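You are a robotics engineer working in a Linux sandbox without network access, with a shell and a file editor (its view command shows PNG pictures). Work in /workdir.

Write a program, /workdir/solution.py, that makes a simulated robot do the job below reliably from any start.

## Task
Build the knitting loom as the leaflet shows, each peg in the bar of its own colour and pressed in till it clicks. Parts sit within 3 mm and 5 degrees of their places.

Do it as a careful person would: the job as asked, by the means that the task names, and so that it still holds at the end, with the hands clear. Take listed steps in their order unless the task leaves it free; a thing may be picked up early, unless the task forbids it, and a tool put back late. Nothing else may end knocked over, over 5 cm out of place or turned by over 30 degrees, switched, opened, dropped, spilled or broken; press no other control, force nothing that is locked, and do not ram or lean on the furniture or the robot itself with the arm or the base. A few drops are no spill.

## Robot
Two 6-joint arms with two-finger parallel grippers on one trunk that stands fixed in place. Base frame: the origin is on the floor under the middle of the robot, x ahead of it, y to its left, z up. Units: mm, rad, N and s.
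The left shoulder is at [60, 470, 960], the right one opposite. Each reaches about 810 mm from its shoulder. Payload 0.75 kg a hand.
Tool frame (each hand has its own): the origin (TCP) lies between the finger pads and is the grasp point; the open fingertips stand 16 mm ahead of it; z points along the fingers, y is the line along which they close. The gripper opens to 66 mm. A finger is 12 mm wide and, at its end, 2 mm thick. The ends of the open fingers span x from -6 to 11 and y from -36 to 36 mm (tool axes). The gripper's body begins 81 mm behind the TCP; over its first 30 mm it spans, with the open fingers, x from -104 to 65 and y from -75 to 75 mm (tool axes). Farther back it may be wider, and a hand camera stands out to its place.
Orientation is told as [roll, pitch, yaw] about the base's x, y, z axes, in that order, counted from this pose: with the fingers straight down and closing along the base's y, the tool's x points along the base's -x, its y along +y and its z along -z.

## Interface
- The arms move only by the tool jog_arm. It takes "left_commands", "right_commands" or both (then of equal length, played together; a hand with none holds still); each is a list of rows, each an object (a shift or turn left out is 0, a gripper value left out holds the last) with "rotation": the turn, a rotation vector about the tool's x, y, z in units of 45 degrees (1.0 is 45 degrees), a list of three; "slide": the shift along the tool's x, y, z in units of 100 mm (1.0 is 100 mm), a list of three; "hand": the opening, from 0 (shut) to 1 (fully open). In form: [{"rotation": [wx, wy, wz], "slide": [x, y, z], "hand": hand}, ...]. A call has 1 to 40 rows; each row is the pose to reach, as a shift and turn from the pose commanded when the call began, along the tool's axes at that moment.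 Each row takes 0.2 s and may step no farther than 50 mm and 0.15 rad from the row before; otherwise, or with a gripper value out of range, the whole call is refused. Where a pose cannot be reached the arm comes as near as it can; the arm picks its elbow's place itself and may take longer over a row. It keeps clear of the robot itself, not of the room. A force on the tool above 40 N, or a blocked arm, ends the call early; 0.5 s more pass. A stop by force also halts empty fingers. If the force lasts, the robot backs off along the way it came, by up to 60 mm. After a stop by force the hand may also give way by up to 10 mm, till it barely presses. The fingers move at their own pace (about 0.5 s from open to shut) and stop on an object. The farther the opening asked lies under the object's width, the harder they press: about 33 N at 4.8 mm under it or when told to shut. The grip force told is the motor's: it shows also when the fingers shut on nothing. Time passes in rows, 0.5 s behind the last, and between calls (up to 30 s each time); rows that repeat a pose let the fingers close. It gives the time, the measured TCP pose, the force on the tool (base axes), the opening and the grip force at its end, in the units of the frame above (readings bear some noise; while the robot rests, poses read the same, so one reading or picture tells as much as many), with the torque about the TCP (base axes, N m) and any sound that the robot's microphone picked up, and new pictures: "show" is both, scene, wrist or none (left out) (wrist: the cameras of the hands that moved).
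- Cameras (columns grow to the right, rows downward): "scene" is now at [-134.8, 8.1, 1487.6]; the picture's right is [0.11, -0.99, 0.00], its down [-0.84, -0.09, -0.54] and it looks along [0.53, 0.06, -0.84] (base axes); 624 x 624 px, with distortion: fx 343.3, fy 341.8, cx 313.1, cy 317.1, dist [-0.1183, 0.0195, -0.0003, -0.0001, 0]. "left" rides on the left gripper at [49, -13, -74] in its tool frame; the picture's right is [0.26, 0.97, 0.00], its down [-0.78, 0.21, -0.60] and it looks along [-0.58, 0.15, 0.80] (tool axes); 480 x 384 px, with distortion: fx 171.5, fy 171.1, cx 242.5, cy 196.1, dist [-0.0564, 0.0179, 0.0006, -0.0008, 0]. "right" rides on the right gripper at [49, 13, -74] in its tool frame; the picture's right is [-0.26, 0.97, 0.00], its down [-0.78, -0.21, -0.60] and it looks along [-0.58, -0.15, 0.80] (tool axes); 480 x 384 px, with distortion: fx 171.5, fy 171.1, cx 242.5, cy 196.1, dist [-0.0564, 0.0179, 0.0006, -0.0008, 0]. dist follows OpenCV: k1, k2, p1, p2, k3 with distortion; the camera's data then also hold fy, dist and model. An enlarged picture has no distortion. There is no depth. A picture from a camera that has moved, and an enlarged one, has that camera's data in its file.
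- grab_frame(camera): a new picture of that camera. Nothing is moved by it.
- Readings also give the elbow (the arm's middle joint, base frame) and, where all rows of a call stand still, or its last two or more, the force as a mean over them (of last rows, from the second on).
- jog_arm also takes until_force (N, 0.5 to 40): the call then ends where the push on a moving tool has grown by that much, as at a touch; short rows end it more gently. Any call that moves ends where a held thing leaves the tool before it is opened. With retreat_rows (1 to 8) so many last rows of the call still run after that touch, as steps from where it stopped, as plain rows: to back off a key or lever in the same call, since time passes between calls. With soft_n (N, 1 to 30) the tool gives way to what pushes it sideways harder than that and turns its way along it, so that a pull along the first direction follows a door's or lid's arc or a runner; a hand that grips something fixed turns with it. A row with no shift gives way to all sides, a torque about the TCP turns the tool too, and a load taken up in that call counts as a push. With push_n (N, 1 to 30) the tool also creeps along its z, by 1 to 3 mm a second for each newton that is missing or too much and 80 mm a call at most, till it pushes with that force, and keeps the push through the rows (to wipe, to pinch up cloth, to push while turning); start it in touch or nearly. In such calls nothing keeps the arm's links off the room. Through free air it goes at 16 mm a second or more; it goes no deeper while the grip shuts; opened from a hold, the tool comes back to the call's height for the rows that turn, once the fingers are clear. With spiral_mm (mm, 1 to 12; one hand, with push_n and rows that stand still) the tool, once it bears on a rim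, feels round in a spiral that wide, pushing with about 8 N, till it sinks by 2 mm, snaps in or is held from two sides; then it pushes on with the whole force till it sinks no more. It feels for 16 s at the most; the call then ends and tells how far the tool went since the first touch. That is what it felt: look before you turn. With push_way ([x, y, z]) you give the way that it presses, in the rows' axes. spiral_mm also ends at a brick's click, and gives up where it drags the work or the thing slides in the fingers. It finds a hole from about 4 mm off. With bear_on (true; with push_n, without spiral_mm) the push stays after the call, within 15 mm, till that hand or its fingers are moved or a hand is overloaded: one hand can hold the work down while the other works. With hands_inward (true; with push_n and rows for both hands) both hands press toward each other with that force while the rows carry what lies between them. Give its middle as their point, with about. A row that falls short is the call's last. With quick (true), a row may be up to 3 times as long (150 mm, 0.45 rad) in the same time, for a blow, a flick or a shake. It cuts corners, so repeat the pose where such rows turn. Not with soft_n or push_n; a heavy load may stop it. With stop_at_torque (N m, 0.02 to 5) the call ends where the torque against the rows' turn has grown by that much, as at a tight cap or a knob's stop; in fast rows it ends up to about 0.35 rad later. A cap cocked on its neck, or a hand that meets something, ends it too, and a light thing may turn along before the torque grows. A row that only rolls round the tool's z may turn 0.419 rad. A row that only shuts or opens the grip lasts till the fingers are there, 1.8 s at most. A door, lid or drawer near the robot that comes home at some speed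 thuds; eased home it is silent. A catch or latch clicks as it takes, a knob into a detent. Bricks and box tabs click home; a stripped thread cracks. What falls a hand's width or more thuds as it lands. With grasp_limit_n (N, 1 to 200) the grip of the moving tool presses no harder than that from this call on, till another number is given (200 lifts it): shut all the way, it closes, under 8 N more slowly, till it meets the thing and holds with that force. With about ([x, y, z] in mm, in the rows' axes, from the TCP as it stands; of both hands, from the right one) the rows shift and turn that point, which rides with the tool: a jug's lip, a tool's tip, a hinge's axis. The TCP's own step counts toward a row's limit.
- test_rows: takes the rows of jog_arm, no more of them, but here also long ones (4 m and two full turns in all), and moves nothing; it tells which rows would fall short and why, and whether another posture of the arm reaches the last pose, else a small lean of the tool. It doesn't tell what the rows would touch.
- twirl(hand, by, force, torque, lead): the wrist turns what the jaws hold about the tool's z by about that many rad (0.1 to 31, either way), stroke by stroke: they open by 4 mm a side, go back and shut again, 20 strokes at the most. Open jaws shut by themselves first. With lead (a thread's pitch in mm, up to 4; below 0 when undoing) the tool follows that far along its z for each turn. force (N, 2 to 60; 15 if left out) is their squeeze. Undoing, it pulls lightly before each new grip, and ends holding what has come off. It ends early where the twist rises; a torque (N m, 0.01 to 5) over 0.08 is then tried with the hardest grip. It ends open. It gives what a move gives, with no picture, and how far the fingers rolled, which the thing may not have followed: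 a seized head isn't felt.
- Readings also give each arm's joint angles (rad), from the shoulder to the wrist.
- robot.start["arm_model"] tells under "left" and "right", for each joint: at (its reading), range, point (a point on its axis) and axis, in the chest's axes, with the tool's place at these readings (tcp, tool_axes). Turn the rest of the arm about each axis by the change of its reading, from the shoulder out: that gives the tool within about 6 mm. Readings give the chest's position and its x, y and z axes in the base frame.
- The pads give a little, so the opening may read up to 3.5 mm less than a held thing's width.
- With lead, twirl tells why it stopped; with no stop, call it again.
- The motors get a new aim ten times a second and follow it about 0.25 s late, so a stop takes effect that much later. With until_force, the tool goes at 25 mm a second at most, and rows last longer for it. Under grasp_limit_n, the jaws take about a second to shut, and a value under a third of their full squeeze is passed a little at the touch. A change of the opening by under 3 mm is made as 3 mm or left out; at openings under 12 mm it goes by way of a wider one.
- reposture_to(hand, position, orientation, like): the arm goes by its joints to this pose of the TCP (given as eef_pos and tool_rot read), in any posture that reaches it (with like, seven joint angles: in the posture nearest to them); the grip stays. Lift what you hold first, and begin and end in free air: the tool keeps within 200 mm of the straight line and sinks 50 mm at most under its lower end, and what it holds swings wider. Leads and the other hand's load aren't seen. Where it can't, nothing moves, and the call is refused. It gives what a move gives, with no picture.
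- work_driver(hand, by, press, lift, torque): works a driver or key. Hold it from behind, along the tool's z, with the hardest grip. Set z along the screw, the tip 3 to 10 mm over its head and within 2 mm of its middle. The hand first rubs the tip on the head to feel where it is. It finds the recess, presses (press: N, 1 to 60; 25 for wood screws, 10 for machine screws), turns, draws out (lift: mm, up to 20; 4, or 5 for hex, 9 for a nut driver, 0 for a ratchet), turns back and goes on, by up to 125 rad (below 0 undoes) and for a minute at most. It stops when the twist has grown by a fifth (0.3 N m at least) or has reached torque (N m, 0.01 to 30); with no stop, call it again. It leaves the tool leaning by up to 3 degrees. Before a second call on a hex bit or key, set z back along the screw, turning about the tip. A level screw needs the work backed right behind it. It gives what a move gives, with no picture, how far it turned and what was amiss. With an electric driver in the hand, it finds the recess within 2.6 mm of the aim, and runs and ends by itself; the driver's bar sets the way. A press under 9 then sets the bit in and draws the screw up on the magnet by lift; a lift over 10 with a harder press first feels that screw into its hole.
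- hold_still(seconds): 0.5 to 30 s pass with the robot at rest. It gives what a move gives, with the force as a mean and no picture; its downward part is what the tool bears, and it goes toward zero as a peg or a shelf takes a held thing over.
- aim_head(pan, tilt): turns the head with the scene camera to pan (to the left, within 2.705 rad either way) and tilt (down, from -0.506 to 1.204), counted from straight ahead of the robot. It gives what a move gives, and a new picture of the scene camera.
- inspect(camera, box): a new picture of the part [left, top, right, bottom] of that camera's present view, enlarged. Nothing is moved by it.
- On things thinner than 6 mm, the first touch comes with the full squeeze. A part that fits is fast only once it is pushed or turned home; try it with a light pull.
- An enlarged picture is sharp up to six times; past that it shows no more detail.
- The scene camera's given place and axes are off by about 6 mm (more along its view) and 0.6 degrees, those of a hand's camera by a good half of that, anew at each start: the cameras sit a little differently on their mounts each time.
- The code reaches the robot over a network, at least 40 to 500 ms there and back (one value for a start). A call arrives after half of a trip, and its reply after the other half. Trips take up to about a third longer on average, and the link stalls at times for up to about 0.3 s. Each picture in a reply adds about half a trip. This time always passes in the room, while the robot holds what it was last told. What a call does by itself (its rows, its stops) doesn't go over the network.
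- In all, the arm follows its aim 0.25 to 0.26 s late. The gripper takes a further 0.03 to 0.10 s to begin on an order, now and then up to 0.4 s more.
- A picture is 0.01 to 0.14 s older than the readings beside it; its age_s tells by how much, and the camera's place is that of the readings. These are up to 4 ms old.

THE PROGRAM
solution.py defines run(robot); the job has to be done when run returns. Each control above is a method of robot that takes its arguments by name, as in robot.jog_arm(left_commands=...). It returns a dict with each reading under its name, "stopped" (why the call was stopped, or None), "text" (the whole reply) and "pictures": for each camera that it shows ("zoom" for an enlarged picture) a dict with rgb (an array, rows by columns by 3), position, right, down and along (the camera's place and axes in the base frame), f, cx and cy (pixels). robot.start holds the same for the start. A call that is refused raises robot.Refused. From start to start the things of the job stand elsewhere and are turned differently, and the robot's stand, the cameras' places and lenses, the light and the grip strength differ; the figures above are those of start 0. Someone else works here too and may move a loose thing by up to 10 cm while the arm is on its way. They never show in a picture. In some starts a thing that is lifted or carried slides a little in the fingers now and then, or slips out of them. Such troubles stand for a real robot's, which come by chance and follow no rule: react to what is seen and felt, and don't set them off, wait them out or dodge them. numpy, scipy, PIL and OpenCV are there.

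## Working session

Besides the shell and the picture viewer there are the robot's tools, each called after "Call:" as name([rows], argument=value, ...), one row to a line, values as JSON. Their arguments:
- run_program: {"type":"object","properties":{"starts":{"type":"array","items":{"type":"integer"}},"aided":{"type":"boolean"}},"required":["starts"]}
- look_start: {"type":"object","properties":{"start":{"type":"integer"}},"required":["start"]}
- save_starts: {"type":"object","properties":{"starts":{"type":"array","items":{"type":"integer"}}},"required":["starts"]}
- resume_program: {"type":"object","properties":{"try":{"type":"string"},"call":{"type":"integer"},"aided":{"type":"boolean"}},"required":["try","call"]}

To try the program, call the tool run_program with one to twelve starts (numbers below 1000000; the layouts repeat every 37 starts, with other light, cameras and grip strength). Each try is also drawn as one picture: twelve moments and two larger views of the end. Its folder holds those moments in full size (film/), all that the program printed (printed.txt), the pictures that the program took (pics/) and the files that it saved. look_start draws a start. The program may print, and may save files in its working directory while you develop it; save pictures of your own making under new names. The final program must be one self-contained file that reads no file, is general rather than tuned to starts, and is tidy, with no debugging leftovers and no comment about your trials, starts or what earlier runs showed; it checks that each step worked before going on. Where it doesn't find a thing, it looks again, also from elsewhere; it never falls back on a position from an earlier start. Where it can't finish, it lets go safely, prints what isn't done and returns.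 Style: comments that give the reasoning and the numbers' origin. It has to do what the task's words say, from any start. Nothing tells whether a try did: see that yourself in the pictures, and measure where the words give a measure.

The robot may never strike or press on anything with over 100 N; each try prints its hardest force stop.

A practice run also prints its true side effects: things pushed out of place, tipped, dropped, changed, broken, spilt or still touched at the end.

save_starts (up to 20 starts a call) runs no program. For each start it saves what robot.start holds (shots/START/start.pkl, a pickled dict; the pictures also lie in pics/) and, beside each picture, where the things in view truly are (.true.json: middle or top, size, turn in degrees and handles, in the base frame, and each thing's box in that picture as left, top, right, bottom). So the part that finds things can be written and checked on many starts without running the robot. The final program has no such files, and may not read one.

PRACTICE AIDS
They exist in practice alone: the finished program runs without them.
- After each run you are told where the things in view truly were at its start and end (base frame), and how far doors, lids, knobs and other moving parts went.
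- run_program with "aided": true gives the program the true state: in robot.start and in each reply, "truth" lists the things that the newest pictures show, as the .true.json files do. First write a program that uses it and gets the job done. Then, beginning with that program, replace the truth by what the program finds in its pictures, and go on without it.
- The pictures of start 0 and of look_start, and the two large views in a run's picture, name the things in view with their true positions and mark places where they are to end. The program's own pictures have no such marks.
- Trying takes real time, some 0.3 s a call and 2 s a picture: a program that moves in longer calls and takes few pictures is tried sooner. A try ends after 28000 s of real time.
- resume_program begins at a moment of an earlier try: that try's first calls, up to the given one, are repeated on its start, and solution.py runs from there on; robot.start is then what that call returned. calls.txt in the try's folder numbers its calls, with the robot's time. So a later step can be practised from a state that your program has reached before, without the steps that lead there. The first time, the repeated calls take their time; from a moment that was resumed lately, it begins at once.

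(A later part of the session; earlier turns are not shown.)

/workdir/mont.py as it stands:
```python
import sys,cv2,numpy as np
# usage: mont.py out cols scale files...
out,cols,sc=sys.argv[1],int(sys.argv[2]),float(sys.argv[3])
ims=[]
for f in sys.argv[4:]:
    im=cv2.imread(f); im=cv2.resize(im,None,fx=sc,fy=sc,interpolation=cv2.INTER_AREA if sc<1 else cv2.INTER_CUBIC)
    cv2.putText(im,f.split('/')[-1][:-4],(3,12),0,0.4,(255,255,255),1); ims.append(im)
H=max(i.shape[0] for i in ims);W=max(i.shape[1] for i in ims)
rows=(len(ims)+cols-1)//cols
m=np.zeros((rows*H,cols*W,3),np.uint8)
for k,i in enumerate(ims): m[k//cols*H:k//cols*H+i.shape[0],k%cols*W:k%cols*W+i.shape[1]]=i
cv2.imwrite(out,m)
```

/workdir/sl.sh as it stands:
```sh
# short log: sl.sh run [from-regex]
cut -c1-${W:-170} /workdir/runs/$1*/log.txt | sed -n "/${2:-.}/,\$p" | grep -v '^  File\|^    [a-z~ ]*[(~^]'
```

Call:
run_program(starts=[2,5,9,10,11,12,13,14,15,16,18,19], aided=true)

```text
start 2: the program ran to its end; ended at 138 s after 98 calls; force stops 0; side effects: loom pink is still touched; picture: runs/026_start2/film.png
truly, at the start (base frame, mm): loom bar middle [425.0, 167.0, 749.0], turned 6.0 degrees; loom bar middle [479.0, 81.0, 749.0], turned -3.0 degrees; loom bar middle [357.0, 63.0, 749.0], turned 91.0 degrees; loom bar middle [615.0, 146.0, 749.0], turned 123.0 degrees; loom peg middle [447.0, -72.0, 770.0], turned 72.0 degrees; loom peg middle [550.0, -105.0, 770.0], turned 72.0 degrees; loom peg middle [425.0, -25.0, 770.0], turned 72.0 degrees; loom peg middle [528.0, -58.0, 770.0], turned 72.0 degrees; loom peg middle [493.0, -47.0, 770.0], turned 72.0 degrees; loom peg middle [596.0, -80.0, 770.0], turned 72.0 degrees; loom peg middle [516.0, -94.0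, 770.0], turned 72.0 degrees; loom peg middle [584.0, -117.0, 770.0], turned 72.0 degrees; loom peg middle [459.0, -36.0, 770.0], turned 72.0 degrees; loom peg middle [482.0, -83.0, 770.0], turned 72.0 degrees; loom peg middle [562.0, -69.0, 770.0], turned 72.0 degrees; loom peg middle [413.0, -61.0, 770.0], turned 72.0 degrees
truly, at the end (base frame, mm): loom bar middle [339.0, 118.0, 749.0], turned -1.0 degrees; loom bar middle [340.0, 29.0, 762.0], turned 0.0 degrees; loom bar middle [531.0, 171.0, 749.0], turned 118.0 degrees; loom bar middle [615.0, 146.0, 749.0], turned 123.0 degrees; loom peg middle [447.0, -72.0, 770.0], turned 72.0 degrees; loom peg middle [550.0, -105.0, 770.0], turned 72.0 degrees; loom peg middle [425.0, -25.0, 770.0], turned 72.0 degrees; loom peg middle [528.0, -58.0, 770.0], turned 72.0 degrees; loom peg middle [493.0, -47.0, 770.0], turned 72.0 degrees; loom peg middle [596.0, -80.0, 770.0], turned 72.0 degrees; loom peg middle [516.0, -94.0, 770.0], turned 72.0 degrees; loom peg middle [584.0, -117.0, 770.0], turned 72.0 degrees; loom peg middle [459.0, -36.0, 770.0], turned 72.0 degrees; loom peg middle [482.0, -83.0, 770.0], turned 72.0 degrees; loom peg middle [562.0, -69.0, 770.0], turned 72.0 degrees; loom peg middle [413.0, -61.0, 770.0], turned 72.0 degrees
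<run_path>.Trouble: the pink bar does not go into its place

start 5: the program ran to its end; ended at 760 s after 477 calls; force stops 0; side effects: none; picture: runs/026_start5/film.png
truly, at the start (base frame, mm): loom bar middle [448.0, 144.0, 749.0], turned 5.0 degrees; loom bar middle [474.0, 37.0, 749.0], turned -9.0 degrees; loom bar middle [316.0, 83.0, 749.0], turned 120.0 degrees; loom bar middle [600.0, 141.0, 749.0], turned 97.0 degrees; loom peg middle [412.0, -91.0, 770.0], turned 89.0 degrees; loom peg middle [520.0, -92.0, 770.0], turned 89.0 degrees; loom peg middle [377.0, -53.0, 770.0], turned 89.0 degrees; loom peg middle [485.0, -54.0, 770.0], turned 89.0 degrees; loom peg middle [449.0, -53.0, 770.0], turned 89.0 degrees; loom peg middle [557.0, -55.0, 770.0], turned 89.0 degrees; loom peg middle [484.0, -92.0, 770.0], turned 89.0 degrees; loom peg middle [556.0, -93.0, 770.0], turned 89.0 degrees; loom peg middle [413.0, -53.0, 770.0], turned 89.0 degrees; loom peg middle [448.0, -91.0, 770.0], turned 89.0 degrees; loom peg middle [521.0, -54.0, 770.0], turned 89.0 degrees; loom peg middle [376.0, -91.0, 770.0], turned 89.0 degrees
truly, at the end (base frame, mm): loom bar middle [354.0, 105.0, 749.0], turned 0.0 degrees; loom bar middle [355.0, 15.0, 749.0], turned 0.0 degrees; loom bar middle [310.0, 60.0, 749.0], turned -90.0 degrees; loom bar middle [400.0, 60.0, 749.0], turned 90.0 degrees; loom peg middle [370.0, 105.0, 768.0], turned 77.0 degrees; loom peg middle [309.0, 106.0, 768.0], turned 124.0 degrees; loom peg middle [340.0, 15.0, 768.0], turned 75.0 degrees; loom peg middle [400.0, 15.0, 768.0], turned 99.0 degrees; loom peg middle [399.0, 105.0, 768.0], turned 142.0 degrees; loom peg middle [340.0, 105.0, 768.0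], turned 162.0 degrees; loom peg middle [310.0, 16.0, 768.0], turned 109.0 degrees; loom peg middle [370.0, 15.0, 768.0], turned 109.0 degrees; loom peg middle [310.0, 75.0, 768.0], turned 111.0 degrees; loom peg middle [310.0, 46.0, 768.0], turned 112.0 degrees; loom peg middle [400.0, 75.0, 768.0], turned 104.0 degrees; loom peg middle [400.0, 45.0, 768.0], turned 127.0 degrees

start 9: the program ran to its end; ended at 853 s after 530 calls; force stops 0; side effects: none; picture: runs/026_start9/film.png
truly, at the start (base frame, mm): loom bar middle [428.0, 169.0, 749.0], turned -4.0 degrees; loom bar middle [441.0, 68.0, 749.0], turned -19.0 degrees; loom bar middle [303.0, 186.0, 749.0], turned 86.0 degrees; loom bar middle [572.0, 166.0, 749.0], turned 58.0 degrees; loom peg middle [412.0, -59.0, 770.0], turned 85.0 degrees; loom peg middle [519.0, -68.0, 770.0], turned 85.0 degrees; loom peg middle [379.0, -18.0, 770.0], turned 85.0 degrees; loom peg middle [487.0, -27.0, 770.0], turned 85.0 degrees; loom peg middle [451.0, -24.0, 770.0], turned 85.0 degrees; loom peg middle [559.0, -33.0, 770.0], turned 85.0 degrees; loom peg middle [484.0, -65.0, 770.0], turned 85.0 degrees; loom peg middle [555.0, -71.0, 770.0], turned 85.0 degrees; loom peg middle [415.0, -21.0, 770.0], turned 85.0 degrees; loom peg middle [448.0, -62.0, 770.0], turned 85.0 degrees; loom peg middle [523.0, -30.0, 770.0], turned 85.0 degrees; loom peg middle [376.0, -56.0, 770.0], turned 85.0 degrees
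truly, at the end (base frame, mm): loom bar middle [407.0, 143.0, 749.0], turned -12.0 degrees; loom bar middle [391.0, 55.0, 749.0], turned -12.0 degrees; loom bar middle [355.0, 108.0, 749.0], turned 80.0 degrees; loom bar middle [443.0, 90.0, 749.0], turned 80.0 degrees; loom peg middle [363.0, 153.0, 768.0], turned 144.0 degrees; loom peg middle [421.0, 141.0, 768.0], turned 122.0 degrees; loom peg middle [435.0, 46.0, 768.0], turned 86.0 degrees; loom peg middle [405.0, 52.0, 768.0], turned 85.0 degrees; loom peg middle [451.0, 134.0, 768.0], turned 103.0 degrees; loom peg middle [392.0, 147.0, 768.0], turned 91.0 degrees; loom peg middle [347.0, 64.0, 768.0], turned 111.0 degrees; loom peg middle [376.0, 58.0, 768.0], turned 119.0 degrees; loom peg middle [357.0, 123.0, 768.0], turned 107.0 degrees; loom peg middle [352.0, 94.0, 768.0], turned 121.0 degrees; loom peg middle [440.0, 75.0, 768.0], turned 112.0 degrees; loom peg middle [445.0, 105.0, 768.0], turned 60.0 degrees

start 10: the program ran to its end; ended at 677 s after 467 calls; force stops 0; side effects: loom peg is still touched; picture: runs/026_start10/film.png
truly, at the start (base frame, mm): loom bar middle [451.0, 160.0, 749.0], turned -23.0 degrees; loom bar middle [443.0, 66.0, 749.0], turned 22.0 degrees; loom bar middle [325.0, 88.0, 749.0], turned 113.0 degrees; loom bar middle [557.0, 88.0, 749.0], turned 104.0 degrees; loom peg middle [336.0, -64.0, 770.0], turned 85.0 degrees; loom peg middle [443.0, -73.0, 770.0], turned 85.0 degrees; loom peg middle [303.0, -23.0, 770.0], turned 85.0 degrees; loom peg middle [411.0, -32.0, 770.0], turned 85.0 degrees; loom peg middle [375.0, -29.0, 770.0], turned 85.0 degrees; loom peg middle [482.0, -38.0, 770.0], turned 85.0 degrees; loom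 peg middle [408.0, -70.0, 770.0], turned 85.0 degrees; loom peg middle [479.0, -76.0, 770.0], turned 85.0 degrees; loom peg middle [339.0, -26.0, 770.0], turned 85.0 degrees; loom peg middle [372.0, -67.0, 770.0], turned 85.0 degrees; loom peg middle [447.0, -35.0, 770.0], turned 85.0 degrees; loom peg middle [300.0, -61.0, 770.0], turned 85.0 degrees
truly, at the end (base frame, mm): loom bar middle [365.0, 126.0, 749.0], turned -5.0 degrees; loom bar middle [359.0, 36.0, 749.0], turned -4.0 degrees; loom bar middle [317.0, 84.0, 749.0], turned 85.0 degrees; loom bar middle [407.0, 77.0, 749.0], turned 85.0 degrees; loom peg middle [321.0, 129.0, 768.0], turned 139.0 degrees; loom peg middle [350.0, 127.0, 768.0], turned 93.0 degrees; loom peg middle [403.0, 33.0, 768.0], turned 97.0 degrees; loom peg middle [314.0, 40.0, 768.0], turned 81.0 degrees; loom peg middle [410.0, 122.0, 768.0], turned 96.0 degrees; loom peg middle [380.0, 124.0, 768.0], turned 106.0 degrees; loom peg middle [344.0, 37.0, 768.0], turned 70.0 degrees; loom peg middle [374.0, 35.0, 768.0], turned 96.0 degrees; loom peg middle [340.0, -22.0, 770.0], turned 85.0 degrees; loom peg middle [373.0, -63.0, 770.0], turned 85.0 degrees; loom peg middle [408.0, 92.0, 768.0], turned 82.0 degrees; loom peg middle [406.0, 62.0, 785.0], turned 62.0 degrees
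<run_path>.Trouble: cannot make out the purple bar

start 11: the program ran to its end; ended at 719 s after 404 calls; force stops 0; side effects: loom peg is still touched; loom peg does not stay where it was left; picture: runs/026_start11/film.png
truly, at the start (base frame, mm): loom bar middle [432.0, 172.0, 749.0], turned -6.0 degrees; loom bar middle [484.0, 72.0, 749.0], turned 28.0 degrees; loom bar middle [368.0, 65.0, 749.0], turned 72.0 degrees; loom bar middle [603.0, 138.0, 749.0], turned 107.0 degrees; loom peg middle [356.0, -73.0, 770.0], turned 88.0 degrees; loom peg middle [464.0, -77.0, 770.0], turned 88.0 degrees; loom peg middle [321.0, -34.0, 770.0], turned 88.0 degrees; loom peg middle [429.0, -38.0, 770.0], turned 88.0 degrees; loom peg middle [393.0, -37.0, 770.0], turned 88.0 degrees; loom peg middle [501.0, -40.0, 770.0], turned 88.0 degrees; loom peg middle [428.0, -76.0, 770.0], turned 88.0 degrees; loom peg middle [500.0, -78.0, 770.0], turned 88.0 degrees; loom peg middle [357.0, -35.0, 770.0], turned 88.0 degrees; loom peg middle [392.0, -75.0, 770.0], turned 88.0 degrees; loom peg middle [465.0, -39.0, 770.0], turned 88.0 degrees; loom peg middle [320.0, -72.0, 770.0], turned 88.0 degrees
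truly, at the end (base frame, mm): loom bar middle [378.0, 131.0, 749.0], turned -16.0 degrees; loom bar middle [354.0, 44.0, 749.0], turned -16.0 degrees; loom bar middle [323.0, 100.0, 749.0], turned 74.0 degrees; loom bar middle [409.0, 75.0, 749.0], turned 75.0 degrees; loom peg middle [334.0, 143.0, 768.0], turned 84.0 degrees; loom peg middle [363.0, 135.0, 768.0], turned 147.0 degrees; loom peg middle [397.0, 32.0, 768.0], turned 98.0 degrees; loom peg middle [311.0, 57.0, 768.0], turned 55.0 degrees; loom peg middle [421.0, 118.0, 768.0], turned 91.0 degrees; loom peg middle [392.0, 127.0, 768.0], turned 132.0 degrees; loom peg middle [340.0, 48.0, 768.0], turned 123.0 degrees; loom peg middle [368.0, 40.0, 768.0], turned 68.0 degrees; loom peg middle [361.0, -34.0, 770.0], turned 88.0 degrees; loom peg middle [395.0, -73.0, 770.0], turned 84.0 degrees; loom peg middle [412.0, 90.0, 788.0], turned 90.0 degrees; loom peg middle [323.0, -68.0, 770.0], turned 86.0 degrees
<run_path>.Trouble: the hand does not settle

start 12: the program ran to its end; ended at 219 s after 151 calls; force stops 0; side effects: loom yellow is still touched; picture: runs/026_start12/film.png
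truly, at the start (base frame, mm): loom bar middle [462.0, 144.0, 749.0], turned 1.0 degrees; loom bar middle [433.0, 75.0, 749.0], turned 26.0 degrees; loom bar middle [326.0, 46.0, 749.0], turned 76.0 degrees; loom bar middle [617.0, 112.0, 749.0], turned 114.0 degrees; loom peg middle [441.0, -72.0, 770.0], turned 79.0 degrees; loom peg middle [413.0, -28.0, 770.0], turned 79.0 degrees; loom peg middle [519.0, -49.0, 770.0], turned 79.0 degrees; loom peg middle [484.0, -42.0, 770.0], turned 79.0 degrees; loom peg middle [512.0, -86.0, 770.0], turned 79.0 degrees; loom peg middle [583.0, -100.0, 770.0], turned 79.0 degrees; loom peg middle [448.0, -35.0, 770.0], turned 79.0 degrees; loom peg middle [477.0, -79.0, 770.0], turned 79.0 degrees; loom peg middle [406.0, -66.0, 770.0], turned 79.0 degrees; loom leaflet middle [492.0, 325.0, 873.0], turned 6.0 degrees; peg holder middle [498.0, -64.0, 750.0], turned -11.0 degrees
truly, at the end (base frame, mm): loom bar middle [343.0, 125.0, 749.0], turned 3.0 degrees; loom bar middle [337.0, 34.0, 749.0], turned 2.0 degrees; loom bar middle [290.0, 77.0, 782.0], turned 92.0 degrees; loom bar middle [617.0, 112.0, 749.0], turned 114.0 degrees; loom peg middle [441.0, -72.0, 770.0], turned 79.0 degrees; loom peg middle [547.0, -93.0, 770.0], turned 79.0 degrees; loom peg middle [413.0, -28.0, 770.0], turned 79.0 degrees; loom peg middle [519.0, -49.0, 770.0], turned 79.0 degrees; loom peg middle [484.0, -42.0, 770.0], turned 79.0 degrees; loom peg middle [590.0, -62.0, 770.0], turned 79.0 degrees; loom peg middle [512.0, -86.0, 770.0], turned 79.0 degrees; loom peg middle [583.0, -100.0, 770.0], turned 79.0 degrees; loom peg middle [448.0, -35.0, 770.0], turned 79.0 degrees; loom peg middle [477.0, -79.0, 770.0], turned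 79.0 degrees; loom peg middle [554.0, -55.0, 770.0], turned 79.0 degrees; loom peg middle [406.0, -66.0, 770.0], turned 79.0 degrees
<run_path>.Trouble: the yellow bar does not go into its place

start 13: the program ran to its end; ended at 711 s after 471 calls; force stops 0; side effects: none; picture: runs/026_start13/film.png
truly, at the start (base frame, mm): loom bar middle [434.0, 193.0, 749.0], turned 9.0 degrees; loom bar middle [483.0, 81.0, 749.0], turned 5.0 degrees; loom bar middle [285.0, 74.0, 749.0], turned 95.0 degrees; loom bar middle [590.0, 66.0, 749.0], turned 101.0 degrees; loom peg middle [425.0, -120.0, 770.0], turned 92.0 degrees; loom peg middle [533.0, -116.0, 770.0], turned 92.0 degrees; loom peg middle [387.0, -83.0, 770.0], turned 92.0 degrees; loom peg middle [495.0, -79.0, 770.0], turned 92.0 degrees; loom peg middle [459.0, -81.0, 770.0], turned 92.0 degrees; loom peg middle [567.0, -77.0, 770.0], turned 92.0 degrees; loom peg middle [497.0, -117.0, 770.0], turned 92.0 degrees; loom peg middle [569.0, -115.0, 770.0], turned 92.0 degrees; loom peg middle [423.0, -82.0, 770.0], turned 92.0 degrees; loom peg middle [461.0, -119.0, 770.0], turned 92.0 degrees; loom peg middle [531.0, -78.0, 770.0], turned 92.0 degrees; loom peg middle [389.0, -121.0, 770.0], turned 92.0 degrees
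truly, at the end (base frame, mm): loom bar middle [395.0, 92.0, 749.0], turned -35.0 degrees; loom bar middle [343.0, 18.0, 749.0], turned -35.0 degrees; loom bar middle [332.0, 80.0, 749.0], turned 55.0 degrees; loom bar middle [406.0, 29.0, 749.0], turned 55.0 degrees; loom peg middle [407.0, 83.0, 768.0], turned 74.0 degrees; loom peg middle [358.0, 117.0, 768.0], turned 129.0 degrees; loom peg middle [355.0, 9.0, 768.0], turned 84.0 degrees; loom peg middle [380.0, -8.0, 768.0], turned 104.0 degrees; loom peg middle [432.0, 66.0, 768.0], turned 125.0 degrees; loom peg middle [383.0, 100.0, 768.0], turned 137.0 degrees; loom peg middle [306.0, 44.0, 768.0], turned 118.0 degrees; loom peg middle [331.0, 26.0, 768.0], turned 124.0 degrees; loom peg middle [324.0, 68.0, 768.0], turned 88.0 degrees; loom peg middle [341.0, 93.0, 768.0], turned 113.0 degrees; loom peg middle [414.0, 41.0, 768.0], turned 106.0 degrees; loom peg middle [398.0, 17.0, 768.0], turned 79.0 degrees

start 14: the program ran to its end; ended at 24 s after 12 calls; force stops 0; side effects: none; picture: runs/026_start14/film.png
truly, at the start (base frame, mm): loom bar middle [466.0, 155.0, 749.0], turned -22.0 degrees; loom bar middle [483.0, 83.0, 749.0], turned -1.0 degrees; loom bar middle [325.0, 43.0, 749.0], turned 117.0 degrees; loom bar middle [589.0, 62.0, 749.0], turned 79.0 degrees; loom peg middle [375.0, -116.0, 770.0], turned 96.0 degrees; loom peg middle [482.0, -104.0, 770.0], turned 96.0 degrees; loom peg middle [335.0, -83.0, 770.0], turned 96.0 degrees; loom peg middle [442.0, -71.0, 770.0], turned 96.0 degrees; loom peg middle [407.0, -75.0, 770.0], turned 96.0 degrees; loom peg middle [514.0, -63.0, 770.0], turned 96.0 degrees; loom peg middle [447.0, -108.0, 770.0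], turned 96.0 degrees; loom peg middle [518.0, -100.0, 770.0], turned 96.0 degrees; loom peg middle [371.0, -79.0, 770.0], turned 96.0 degrees; loom peg middle [411.0, -112.0, 770.0], turned 96.0 degrees; loom peg middle [478.0, -67.0, 770.0], turned 96.0 degrees; loom peg middle [339.0, -120.0, 770.0], turned 96.0 degrees
truly, at the end (base frame, mm): loom bar middle [466.0, 155.0, 749.0], turned -22.0 degrees; loom bar middle [489.0, -8.0, 749.0], turned -2.0 degrees; loom bar middle [325.0, 43.0, 749.0], turned 117.0 degrees; loom bar middle [589.0, 62.0, 749.0], turned 79.0 degrees; loom peg middle [375.0, -116.0, 770.0], turned 96.0 degrees; loom peg middle [482.0, -104.0, 770.0], turned 96.0 degrees; loom peg middle [335.0, -83.0, 770.0], turned 96.0 degrees; loom peg middle [442.0, -71.0, 770.0], turned 96.0 degrees; loom peg middle [407.0, -75.0, 770.0], turned 96.0 degrees; loom peg middle [514.0, -63.0, 770.0], turned 96.0 degrees; loom peg middle [447.0, -108.0, 770.0], turned 96.0 degrees; loom peg middle [518.0, -100.0, 770.0], turned 96.0 degrees; loom peg middle [371.0, -79.0, 770.0], turned 96.0 degrees; loom peg middle [411.0, -112.0, 770.0], turned 96.0 degrees; loom peg middle [478.0, -67.0, 770.0], turned 96.0 degrees; loom peg middle [339.0, -120.0, 770.0], turned 96.0 degrees
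<run_path>.Trouble: cannot make out the pink bar

start 15: the program ran to its end; ended at 832 s after 498 calls; force stops 0; side effects: none; picture: runs/026_start15/film.png
truly, at the start (base frame, mm): loom bar middle [415.0, 161.0, 749.0], turned -6.0 degrees; loom bar middle [414.0, -6.0, 749.0], turned -16.0 degrees; loom bar middle [300.0, 92.0, 749.0], turned 106.0 degrees; loom bar middle [589.0, 75.0, 749.0], turned 62.0 degrees; loom peg middle [371.0, -103.0, 770.0], turned 90.0 degrees; loom peg middle [479.0, -103.0, 770.0], turned 90.0 degrees; loom peg middle [335.0, -66.0, 770.0], turned 90.0 degrees; loom peg middle [443.0, -65.0, 770.0], turned 90.0 degrees; loom peg middle [407.0, -65.0, 770.0], turned 90.0 degrees; loom peg middle [515.0, -65.0, 770.0], turned 90.0 degrees; loom peg middle [443.0, -103.0, 770.0], turned 90.0 degrees; loom peg middle [515.0, -103.0, 770.0], turned 90.0 degrees; loom peg middle [371.0, -65.0, 770.0], turned 90.0 degrees; loom peg middle [407.0, -103.0, 770.0], turned 90.0 degrees; loom peg middle [479.0, -65.0, 770.0], turned 90.0 degrees; loom peg middle [335.0, -104.0, 770.0], turned 90.0 degrees
truly, at the end (base frame, mm): loom bar middle [394.0, 97.0, 749.0], turned -39.0 degrees; loom bar middle [338.0, 26.0, 749.0], turned -39.0 degrees; loom bar middle [331.0, 90.0, 749.0], turned 52.0 degrees; loom bar middle [400.0, 33.0, 749.0], turned 52.0 degrees; loom peg middle [428.0, 68.0, 768.0], turned 101.0 degrees; loom peg middle [382.0, 106.0, 768.0], turned 122.0 degrees; loom peg middle [303.0, 55.0, 768.0], turned 79.0 degrees; loom peg middle [372.0, -2.0, 768.0], turned 77.0 degrees; loom peg middle [359.0, 125.0, 768.0], turned 84.0 degrees; loom peg middle [405.0, 87.0, 768.0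], turned 120.0 degrees; loom peg middle [349.0, 17.0, 768.0], turned 107.0 degrees; loom peg middle [326.0, 36.0, 768.0], turned 115.0 degrees; loom peg middle [340.0, 102.0, 768.0], turned 127.0 degrees; loom peg middle [322.0, 78.0, 768.0], turned 144.0 degrees; loom peg middle [410.0, 45.0, 768.0], turned 99.0 degrees; loom peg middle [391.0, 21.0, 768.0], turned 115.0 degrees

start 16: the program ran to its end; ended at 756 s after 495 calls; force stops 0; side effects: none; picture: runs/026_start16/film.png
truly, at the start (base frame, mm): loom bar middle [429.0, 170.0, 749.0], turned 10.0 degrees; loom bar middle [454.0, 94.0, 749.0], turned -15.0 degrees; loom bar middle [333.0, 23.0, 749.0], turned 64.0 degrees; loom bar middle [610.0, 101.0, 749.0], turned 91.0 degrees; loom peg middle [384.0, -115.0, 770.0], turned 92.0 degrees; loom peg middle [492.0, -111.0, 770.0], turned 92.0 degrees; loom peg middle [347.0, -79.0, 770.0], turned 92.0 degrees; loom peg middle [455.0, -75.0, 770.0], turned 92.0 degrees; loom peg middle [419.0, -76.0, 770.0], turned 92.0 degrees; loom peg middle [527.0, -72.0, 770.0], turned 92.0 degrees; loom peg middle [456.0, -113.0, 770.0], turned 92.0 degrees; loom peg middle [528.0, -110.0, 770.0], turned 92.0 degrees; loom peg middle [383.0, -77.0, 770.0], turned 92.0 degrees; loom peg middle [420.0, -114.0, 770.0], turned 92.0 degrees; loom peg middle [491.0, -73.0, 770.0], turned 92.0 degrees; loom peg middle [348.0, -117.0, 770.0], turned 92.0 degrees
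truly, at the end (base frame, mm): loom bar middle [398.0, 94.0, 749.0], turned -34.0 degrees; loom bar middle [349.0, 19.0, 749.0], turned -34.0 degrees; loom bar middle [336.0, 82.0, 749.0], turned 57.0 degrees; loom bar middle [411.0, 32.0, 749.0], turned 57.0 degrees; loom peg middle [411.0, 86.0, 768.0], turned 128.0 degrees; loom peg middle [435.0, 69.0, 768.0], turned 125.0 degrees; loom peg middle [362.0, 11.0, 768.0], turned 73.0 degrees; loom peg middle [337.0, 27.0, 768.0], turned 102.0 degrees; loom peg middle [386.0, 103.0, 768.0], turned 139.0 degrees; loom peg middle [361.0, 119.0, 768.0], turned 139.0 degrees; loom peg middle [387.0, -6.0, 768.0], turned 110.0 degrees; loom peg middle [312.0, 44.0, 768.0], turned 120.0 degrees; loom peg middle [344.0, 94.0, 768.0], turned 126.0 degrees; loom peg middle [328.0, 69.0, 768.0], turned 116.0 degrees; loom peg middle [419.0, 44.0, 768.0], turned 117.0 degrees; loom peg middle [403.0, 19.0, 768.0], turned 118.0 degrees

start 18: the program ran to its end; ended at 873 s after 500 calls; force stops 0; side effects: none; picture: runs/026_start18/film.png
truly, at the start (base frame, mm): loom bar middle [427.0, 173.0, 749.0], turned -25.0 degrees; loom bar middle [411.0, 60.0, 749.0], turned -34.0 degrees; loom bar middle [297.0, 96.0, 749.0], turned 89.0 degrees; loom bar middle [601.0, 126.0, 749.0], turned 76.0 degrees; loom peg middle [441.0, -98.0, 770.0], turned 89.0 degrees; loom peg middle [406.0, -59.0, 770.0], turned 89.0 degrees; loom peg middle [514.0, -61.0, 770.0], turned 89.0 degrees; loom peg middle [478.0, -60.0, 770.0], turned 89.0 degrees; loom peg middle [513.0, -99.0, 770.0], turned 89.0 degrees; loom peg middle [442.0, -60.0, 770.0], turned 89.0 degrees; loom peg middle [477.0, -98.0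, 770.0], turned 89.0 degrees; loom peg middle [550.0, -61.0, 770.0], turned 89.0 degrees; loom peg middle [405.0, -97.0, 770.0], turned 89.0 degrees; loom leaflet middle [520.0, 398.0, 873.0], turned -7.0 degrees; peg holder middle [496.0, -80.0, 750.0], turned -1.0 degrees
truly, at the end (base frame, mm): loom bar middle [361.0, 104.0, 749.0], turned -9.0 degrees; loom bar middle [348.0, 15.0, 749.0], turned -9.0 degrees; loom bar middle [310.0, 67.0, 749.0], turned 81.0 degrees; loom bar middle [399.0, 53.0, 749.0], turned 81.0 degrees; loom peg middle [376.0, 102.0, 768.0], turned 113.0 degrees; loom peg middle [406.0, 97.0, 768.0], turned 120.0 degrees; loom peg middle [362.0, 13.0, 768.0], turned 84.0 degrees; loom peg middle [303.0, 23.0, 768.0], turned 108.0 degrees; loom peg middle [317.0, 112.0, 768.0], turned 132.0 degrees; loom peg middle [346.0, 107.0, 768.0], turned 146.0 degrees; loom peg middle [392.0, 8.0, 768.0], turned 103.0 degrees; loom peg middle [333.0, 18.0, 768.0], turned 131.0 degrees; loom peg middle [312.0, 82.0, 768.0], turned 105.0 degrees; loom peg middle [308.0, 52.0, 768.0], turned 110.0 degrees; loom peg middle [401.0, 68.0, 768.0], turned 100.0 degrees; loom peg middle [397.0, 38.0, 768.0], turned 108.0 degrees

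start 19: the program ran to its end; ended at 132 s after 83 calls; force stops 0; side effects: loom pink is still touched; picture: runs/026_start19/film.png
truly, at the start (base frame, mm): loom bar middle [442.0, 201.0, 749.0], turned 0.0 degrees; loom bar middle [430.0, 87.0, 749.0], turned 16.0 degrees; loom bar middle [305.0, 77.0, 749.0], turned 101.0 degrees; loom bar middle [624.0, 86.0, 749.0], turned 106.0 degrees; loom peg middle [411.0, -109.0, 770.0], turned 93.0 degrees; loom peg middle [519.0, -103.0, 770.0], turned 93.0 degrees; loom peg middle [373.0, -73.0, 770.0], turned 93.0 degrees; loom peg middle [481.0, -67.0, 770.0], turned 93.0 degrees; loom peg middle [445.0, -69.0, 770.0], turned 93.0 degrees; loom peg middle [553.0, -63.0, 770.0], turned 93.0 degrees; loom peg middle [483.0, -105.0, 770.0], turned 93.0 degrees; loom peg middle [555.0, -101.0, 770.0], turned 93.0 degrees; loom peg middle [409.0, -71.0, 770.0], turned 93.0 degrees; loom peg middle [447.0, -107.0, 770.0], turned 93.0 degrees; loom peg middle [517.0, -65.0, 770.0], turned 93.0 degrees; loom peg middle [375.0, -111.0, 770.0], turned 93.0 degrees
truly, at the end (base frame, mm): loom bar middle [385.0, 93.0, 749.0], turned -27.0 degrees; loom bar middle [346.0, 14.0, 750.0], turned -27.0 degrees; loom bar middle [301.0, 185.0, 749.0], turned 74.0 degrees; loom bar middle [624.0, 86.0, 749.0], turned 106.0 degrees; loom peg middle [411.0, -109.0, 770.0], turned 93.0 degrees; loom peg middle [519.0, -103.0, 770.0], turned 93.0 degrees; loom peg middle [373.0, -73.0, 770.0], turned 93.0 degrees; loom peg middle [481.0, -67.0, 770.0], turned 93.0 degrees; loom peg middle [445.0, -69.0, 770.0], turned 93.0 degrees; loom peg middle [553.0, -63.0, 770.0], turned 93.0 degrees; loom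 peg middle [483.0, -105.0, 770.0], turned 93.0 degrees; loom peg middle [555.0, -101.0, 770.0], turned 93.0 degrees; loom peg middle [409.0, -71.0, 770.0], turned 93.0 degrees; loom peg middle [447.0, -107.0, 770.0], turned 93.0 degrees; loom peg middle [517.0, -65.0, 770.0], turned 93.0 degrees; loom peg middle [375.0, -111.0, 770.0], turned 93.0 degrees
<run_path>.Trouble: cannot make out the teal bar
```

```bash
cd /workdir && W=190 sh sl.sh 026_start2 'pick_bar.*pink' | head -60 | cut -c1-170
```

```text
pick_bar c46 t68 pink bar
      choose_bar_grasp left [ 1.93  0.   21.53] z[ 0.3   0.   -0.96] y[0. 1. 0.] True strain 0.4 
 v017 c49 l wide w OK [-0.3  4.4  1.7  1.6 -3.  -5.2] pinkbarb 310:0.78  
 v018 c51 l close w OK [-0.3  4.2  1.3  1.7 -2.9 -5.2] pinkbarb 309:0.95  
      miss 1.83 h21.1 a0.3 F[ 3. -4.  3.] w31.9 lag[-0.9  4.7 -8.4] 
 v019 c53 l close w OK [-0.5  4.1  1.   1.7 -2.8 -5.2] pinkbarb 299:0.91  
      seek_held 216:0.96 [ 7.44 -0.18 19.1 ] x[-54.82   0.28  16.67] z[-16.66   0.57 -54.82] w18.9 
lay_bar c56 t82 left
 v020 c59 l wide w OK [ 1.7  6.7  1.2  1.8 -3.  -5.6] tealbarb 280:0.99 pinkbarb 217:0.92  grip [ 7.5 -0.2 19.1] [-17.   1. -55.]
 v021 c61 l close w OK [ 1.6  6.5  0.6  1.8 -2.9 -5.6] tealbarb 117:0.97 pinkbarb 215:0.97  grip [ 7.5 -0.2 19.1] [-17.   1. -55.]
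      miss 2.37 h3.1 a1.0 F[ 0. -2.  3.] w18.9 lag[-0.7  3.5 -6.7] 
 v022 c63 l close w OK [ 1.6  6.6  0.3  1.8 -2.9 -5.6] tealbarb 133:0.93 pinkbarb 215:0.96  grip [ 7.5 -0.2 19.1] [-17.   1. -55.]
      miss 0.54 h5.8 a0.2 F[ 1. -4.  3.] w18.9 lag[-0.8  3.8 -7.2] 
 v023 c65 l close w OK [ 1.6  6.5  0.6  1.8 -2.8 -5.6] tealbarb 132:0.93 pinkbarb 216:0.96  grip [ 7.4 -0.2 19.1] [-17.   1. -55.]
      miss 1.01 h-0.0 a0.3 F[-2. -0.  8.] w18.9 lag[-0.8  3.8 -7.2] 
 v024 c68 l close w OK [ 1.7  6.6  0.4  1.8 -2.8 -5.6] tealbarb 123:0.98 pinkbarb 216:0.96  grip [ 7.5 -0.2 19.1] [-17.   0. -55.]
      miss 1.00 h5.3 a0.2 F[ 2. -3.  3.] w18.9 lag[-1.2  3.9 -7.5] 
 v025 c70 l close w OK [ 1.7  6.5  0.3  1.8 -2.8 -5.6] tealbarb 111:0.97 pinkbarb 216:0.96  grip [ 7.5 -0.2 19.1] [-17.   0. -55.]
      miss 0.99 h4.3 a0.2 F[ 1. -3.  2.] w18.7 lag[-0.7  3.8 -7.2] 
 v026 c72 l close w OK [ 1.7  6.5  0.4  1.8 -2.8 -5.6] tealbarb 123:0.88 pinkbarb 216:0.96  grip [ 7.4 -0.1 19.1] [-17.   0. -55.]
      miss 0.95 h4.8 a0.2 F[ 0. -2.  3.] w18.7 lag[-0.3  3.8 -7. ] 
 v027 c74 l close w OK [ 1.7  6.7  0.3  1.8 -2.8 -5.6] tealbarb 109:0.97 pinkbarb 216:0.96  grip [ 7.5 -0.2 19.1] [-17.   0. -55.]
      miss 0.80 h4.9 a0.1 F[ 1. -4.  3.] w18.7 lag[-0.5  3.7 -7. ] 
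 v028 c76 l close w OK [ 1.6  6.5  0.5  1.9 -2.8 -5.6] tealbarb 133:0.93 pinkbarb 215:0.96  grip [ 7.5 -0.1 19.1] [-17.   0. -55.]
      miss 1.23 h-0.1 a0.5 F[-0. -1.  5.] w18.7 lag[-0.5  3.7 -7. ] 
 v029 c79 l close w OK [ 1.7  6.6  0.5  1.9 -2.8 -5.6] tealbarb 121:0.97 pinkbarb 215:0.96  grip [ 7.5 -0.1 19.1] [-17.   0. -55.]
      miss 0.68 h4.8 a0.5 F[ 1. -1.  3.] w18.7 lag[-0.5  3.7 -6.9] 
 v030 c81 l close w OK [ 1.6  6.5  0.5  1.9 -2.7 -5.6] tealbarb 125:0.93 pinkbarb 215:0.96  grip [ 7.4 -0.1 19.1] [-17.   0. -55.]
      miss 0.99 h-0.2 a0.4 F[ 0. -3.  5.] w18.7 lag[-0.5  3.7 -6.9] 
 v031 c84 l close w OK [ 1.6  6.6  0.3  1.8 -2.7 -5.6] tealbarb 113:0.97 pinkbarb 216:0.96  grip [ 7.4 -0.1 19.1] [-17.   0. -55.]
      miss 1.53 h5.3 a0.3 F[ 1. -4.  2.] w18.7 lag[-1.2  3.7 -7.1] 
 v032 c86 l close w OK [ 1.7  6.4  0.7  1.9 -2.7 -5.6] tealbarb 126:0.88 pinkbarb 216:0.97  grip [ 7.4 -0.1 19.1] [-17.   0. -55.]
      miss 1.67 h4.7 a0.2 F[ 0. -2.  2.] w18.7 lag[-1.3  4.  -6.7] 
 v033 c88 l close w OK [ 1.6  6.5  0.3  1.8 -2.7 -5.6] tealbarb 115:0.90 pinkbarb 216:0.97  grip [ 7.4 -0.1 19.1] [-17.   0. -55.]
      miss 0.74 h5.7 a0.2 F[ 3. -4.  3.] w18.7 lag[-1.3  4.  -7.2] 
 v034 c90 l close w OK [ 1.6  6.6  0.2  1.8 -2.7 -5.6] tealbarb 115:0.97 pinkbarb 216:0.96  grip [ 7.4 -0.1 19.1] [-17.   0. -55.]
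      miss 1.25 h-0.5 a0.2 F[-0. -1.  4.] w18.7 lag[-1.3  4.  -7.2] 
 v035 c93 l close w OK [ 1.6  6.5  0.5  1.9 -2.7 -5.6] tealbarb 119:0.93 pinkbarb 216:0.95  grip [ 7.4 -0.1 19.1] [-17.   0. -55.]
      miss 0.84 h5.5 a0.3 F[ 1. -3.  3.] w18.7 lag[-0.9  4.  -7.3] 
 v036 c95 l close w OK [ 1.6  6.5  0.4  1.8 -2.7 -5.6] tealbarb 113:0.97 pinkbarb 217:0.97  grip [ 7.5 -0.1 19.2] [-17.   0. -55.]
      miss 0.68 h5.1 a0.3 F[ 2. -3.  3.] w18.7 lag[-1.2  3.9 -7.5] 
 v037 c97 l close w OK [ 1.6  6.4  0.6  1.8 -2.7 -5.6] tealbarb 117:0.93 pinkbarb 217:0.96  grip [ 7.4 -0.1 19.1] [-17.   0. -55.]
      miss 1.09 h-0.4 a0.3 F[ 1. -2.  8.] w18.7 lag[-1.2  3.9 -7.5] 
Traceback (most recent call last):
<run_path>.Trouble: the pink bar does not go into its place

END calls 98 clock 137.6 real 158
```

```bash
cd /workdir && W=190 sh sl.sh 026_start19 'pick_bar.*pink' | head -30 | cut -c1-170; W=190 sh sl.sh 026_start14 'survey' | head -12 | cut -c1-170
```

```text
pick_bar c6 t6 pink bar
      choose_bar_grasp left [ 3.  0. 20.] z[ 0.  0. -1.] y[0. 1. 0.] True strain 0.1 
 v002 c9 l wide w OK [-7.5  3.6 -2.2  1.3 -1.6  1. ] pinkbarb 299:0.83  
 v003 c11 l close w OK [-7.7  3.4 -2.1  1.7 -1.5  1. ] pinkbarb 319:0.78  
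      miss 1.44 h23.6 a0.5 F[ 2. -2.  3.] w32.0 lag[-0.8  3.6 -6.8] 
 v004 c13 l close w OK [-7.6  3.2 -2.1  2.  -1.2  1. ] pinkbarb 310:0.83  
      seek_held 217:0.70 [ 5.22  0.15 22.15] x[-57.1    0.42   4.8 ] z[ -4.78   2.46 -57.05] w18.9 (0.4s)
      choose_aside 460.0 148.0 16.4 (0.5s)
lay_bar c16 t29 left
 v005 c19 l wide w OK [-7.7  3.2 -1.9  2.  -1.2  1. ] pinkbarb 218:0.75 ODD tealbarb 206:0.41 grip [ 5.3  0.3 22.7] [ -5.   2. -57.]
 v006 c21 l close w OK [-7.7  3.2 -1.9  2.  -1.2  1. ] pinkbarb 219:0.73 ODD tealbarb 167:0.21 grip [ 5.3  0.2 22.6] [ -5.   2. -57.]
      miss 0.57 h4.3 a0.3 F[ 1. -1.  2.] w18.9 lag[-0.4  4.2 -6.5] 
 v007 c23 l close w OK [-7.7  3.2 -1.9  2.  -1.2  1. ] pinkbarb 220:0.75 ODD tealbarb 168:0.35 grip [ 5.3  0.1 22.6] [ -5.   2. -57.]
      miss 0.38 h1.3 a0.4 F[-0. -0.  6.] w18.9 lag[-0.4  4.2 -6.5] 
 v008 c26 l wide w OK [-8.1  1.5 -0.9  3.5 -0.4  2. ] pinkbarb 324:0.81  
pick_bar c26 t43 yellow bar
      choose_bar_grasp left [ 3.  0. 20.] z[ 0.  0. -1.] y[0. 1. 0.] True strain 0.0 
 v009 c29 l wide w OK [-7.7  1.2 -2.3  2.  -0.6  1.9] yellowbb 282:0.92  
 v010 c31 l close w OK [-7.6  1.3 -1.9  1.7 -0.7  1.9] yellowbb 297:0.91  
      miss 0.46 h22.2 a0.6 F[ 0. -1.  3.] w32.0 lag[-1.9  2.1 -6.8] 
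 v011 c33 l close w OK [-7.8  1.4 -1.9  1.5 -0.8  1.9] yellowbb 298:0.87  
      seek_held 231:0.86 [ 2.25  0.   19.03] x[-57.3   -0.14   0.32] z[ -0.32  -0.27 -57.3 ] w18.9 
      choose_aside 292.0 184.0 -104.3 (0.4s)
lay_bar c36 t59 left
 v012 c39 l wide w OK [-7.8  1.4 -1.9  1.5 -0.8  1.9] yellowbb 224:0.87  grip [ 2.3  0.1 19. ] [ -0.  -0. -57.]
 v013 c41 l close w OK [-7.8  1.4 -1.9  1.5 -0.8  1.9] yellowbb 224:0.92  grip [ 2.3  0.  18.7] [ -1.   0. -57.]
      miss 1.00 h4.7 a0.5 F[ 1. -2.  2.] w18.9 lag[-3.5  2.2 -6.2] 
 v014 c43 l close w OK [-7.8  1.4 -1.9  1.5 -0.8  1.9] yellowbb 230:0.91  grip [ 2.3 -0.  18.8] [ -0.   1. -57.]
      miss 1.02 h-0.5 a0.5 F[ 1. -2.  4.] w18.9 lag[-3.5  2.2 -6.2] 
 v015 c46 l wide w OK [-8.9  1.4 -1.7  1.9 -1.8  2.1] yellowbb 310:0.83  
survey c7 t10
      seek teal bar True 465.5 152.3 -22.6 306:0.14 (0.9s)
      seek pink bar True 480.4 79.6 -1.0 315:0.22 (0.8s)
      seek yellow bar True 322.8 40.6 -63.1 313:0.37 (1.1s)
      seek purple bar True 588.0 57.5 78.7 283:0.37 (0.7s)
      seek rack True 422.2 -95.0 5.9 191:0.02 (2.1s)
 v001 c9 h wide z OK [-0.6  0.2  2.5 -0.  -0.1 -0.2]   
      choose_site 352.0 40.0 -25.8 (0.4s)
pick_bar c9 t11 pink bar
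      choose_bar_grasp left [ 1.93  0.   21.53] z[ 0.3   0.   -0.96] y[0. 1. 0.] True strain 0.3 
 v002 c12 l wide w NO [0. 0. 0. 0. 0. 0.] pinkbarb 289:0.00  
 v003 c12 l FIRST w NO [0. 0. 0. 0. 0. 0.] pinkbarb 289:0.00  
```

```bash
cd /workdir && W=190 sh sl.sh 026_start19 'pick_bar.*teal' | cut -c1-170 | head -40; W=190 sh sl.sh 026_start14 'v003' | head -4 | cut -c1-170; cd runs; python3 ../mont.py ../m.png 3 0.7 026_start14*/v002.jpg 026_start14/v001.jpg $(ls 026_start19/v*.jpg | tail -7 | head -4)
```

```text
pick_bar c46 t74 teal bar
      choose_bar_grasp left [ 3.  0. 20.] z[ 0.  0. -1.] y[0. 1. 0.] True strain 0.0 
 v016 c49 l wide w OK [-10.7   2.2   0.1   2.2  -0.9   2.1] tealbarb 309:0.95 ODD pinkbarb 130:0.16 
 v017 c51 l close w OK [-10.8   2.5  -0.1   2.1  -0.8   2.1] tealbarb 310:0.95  
      miss 0.54 h21.7 a0.4 F[ 3. -2.  4.] w31.7 lag[-1.6  3.7 -7. ] 
 v018 c53 l close w OK [-10.7   2.3  -0.1   2.2  -0.6   2.1] tealbarb 284:0.95  
      seek_held 230:0.92 [ 2.82  0.07 18.88] x[-57.3    0.03  -0.7 ] z[  0.7   -0.4  -57.29] w18.9 
lay_bar c56 t91 left
 v019 c59 l wide w OK [-10.7   2.3  -0.1   2.2  -0.6   2.1] tealbarb 230:0.86  grip [ 2.8  0.  18.9] [  1.  -0. -57.]
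 v020 c61 l close w OK [-10.7   2.3  -0.1   2.2  -0.6   2.1] tealbarb 202:0.91  grip [ 2.8  0.  18.7] [  1.   0. -57.]
      miss 1.57 h5.5 a0.6 F[ 1. -1.  2.] w18.9 lag[-0.8  2.5 -6. ] 
 v021 c63 l close w OK [-10.7   2.3  -0.1   2.2  -0.6   2.1] tealbarb 217:0.86  grip [ 2.9 -0.  18.8] [  0.   0. -57.]
      miss 1.79 h1.6 a0.8 F[-1.  1.  6.] w18.9 lag[-0.8  2.5 -6. ] 
 v022 c66 l wide w OK [-11.1   1.7  -1.6   2.2  -1.1   2.1] tealbarb 300:0.93  
pick_bar c66 t105 pink bar
      choose_bar_grasp left [ 2.51  0.   20.96] z[ 0.15  0.   -0.99] y[0. 1. 0.] True strain 0.0 
 v023 c69 l wide w OK [-9.   1.6 -1.1  2.9 -1.   2.1] pinkbarb 322:0.85  
 v024 c71 l close w OK [-9.   1.7 -1.   2.8 -1.   2.1] pinkbarb 288:0.79  
      miss 0.92 h21.2 a0.4 F[ 2. -2.  3.] w31.7 lag[-1.2  4.  -6.5] 
 v025 c73 l close w OK [-9.   1.8 -0.9  2.7 -0.8  2.1] pinkbarb 277:0.87  
      seek_held 209:0.97 [ 6.5   0.07 21.31] x[-56.73   0.15   8.05] z[ -8.05  -0.43 -56.73] w18.9 
lay_bar c76 t120 left
 v026 c79 l wide w OK [-8.1  1.2 -1.8  1.9 -1.   2.4] tealbarb 191:0.80 pinkbarb 207:0.90  grip [ 6.5  0.1 21.5] [ -8.  -0. -57.]
 v027 c81 l close w OK [-8.9  0.9 -1.3  2.1 -1.1  2.4] tealbarb 134:0.55 pinkbarb 207:0.73  grip [ 6.5  0.1 21.1] [ -8.  -0. -57.]
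      miss 2.54 h6.3 a1.3 F[ 1. -2.  3.] w18.9 lag[-0.6  2.3 -7.2] 
 v028 c83 l close w NO [-8.9  0.9 -1.3  2.1 -1.1  2.4] tealbarb 126:0.48 pinkbarb 207:0.81  grip [ 6.5  0.1 21.1] [ -8.  -0. -57.]
 v029 c83 l FIRST w NO [-8.9  0.9 -1.3  2.1 -1.1  2.4] tealbarb 127:0.48 pinkbarb 216:0.91  grip [ 6.5  0.1 21.1] [ -8.  -0. -57.]
      seek teal bar False 372.3 92.7 -25.6 83:0.12 (0.3s)
 v030 c83 l wide w NO [-8.9  0.9 -1.3  2.1 -1.1  2.4] tealbarb 126:0.48 pinkbarb 216:0.87  grip [ 6.5  0.1 21.1] [ -8.  -0. -57.]
Traceback (most recent call last):
Traceback (most recent call last):
```

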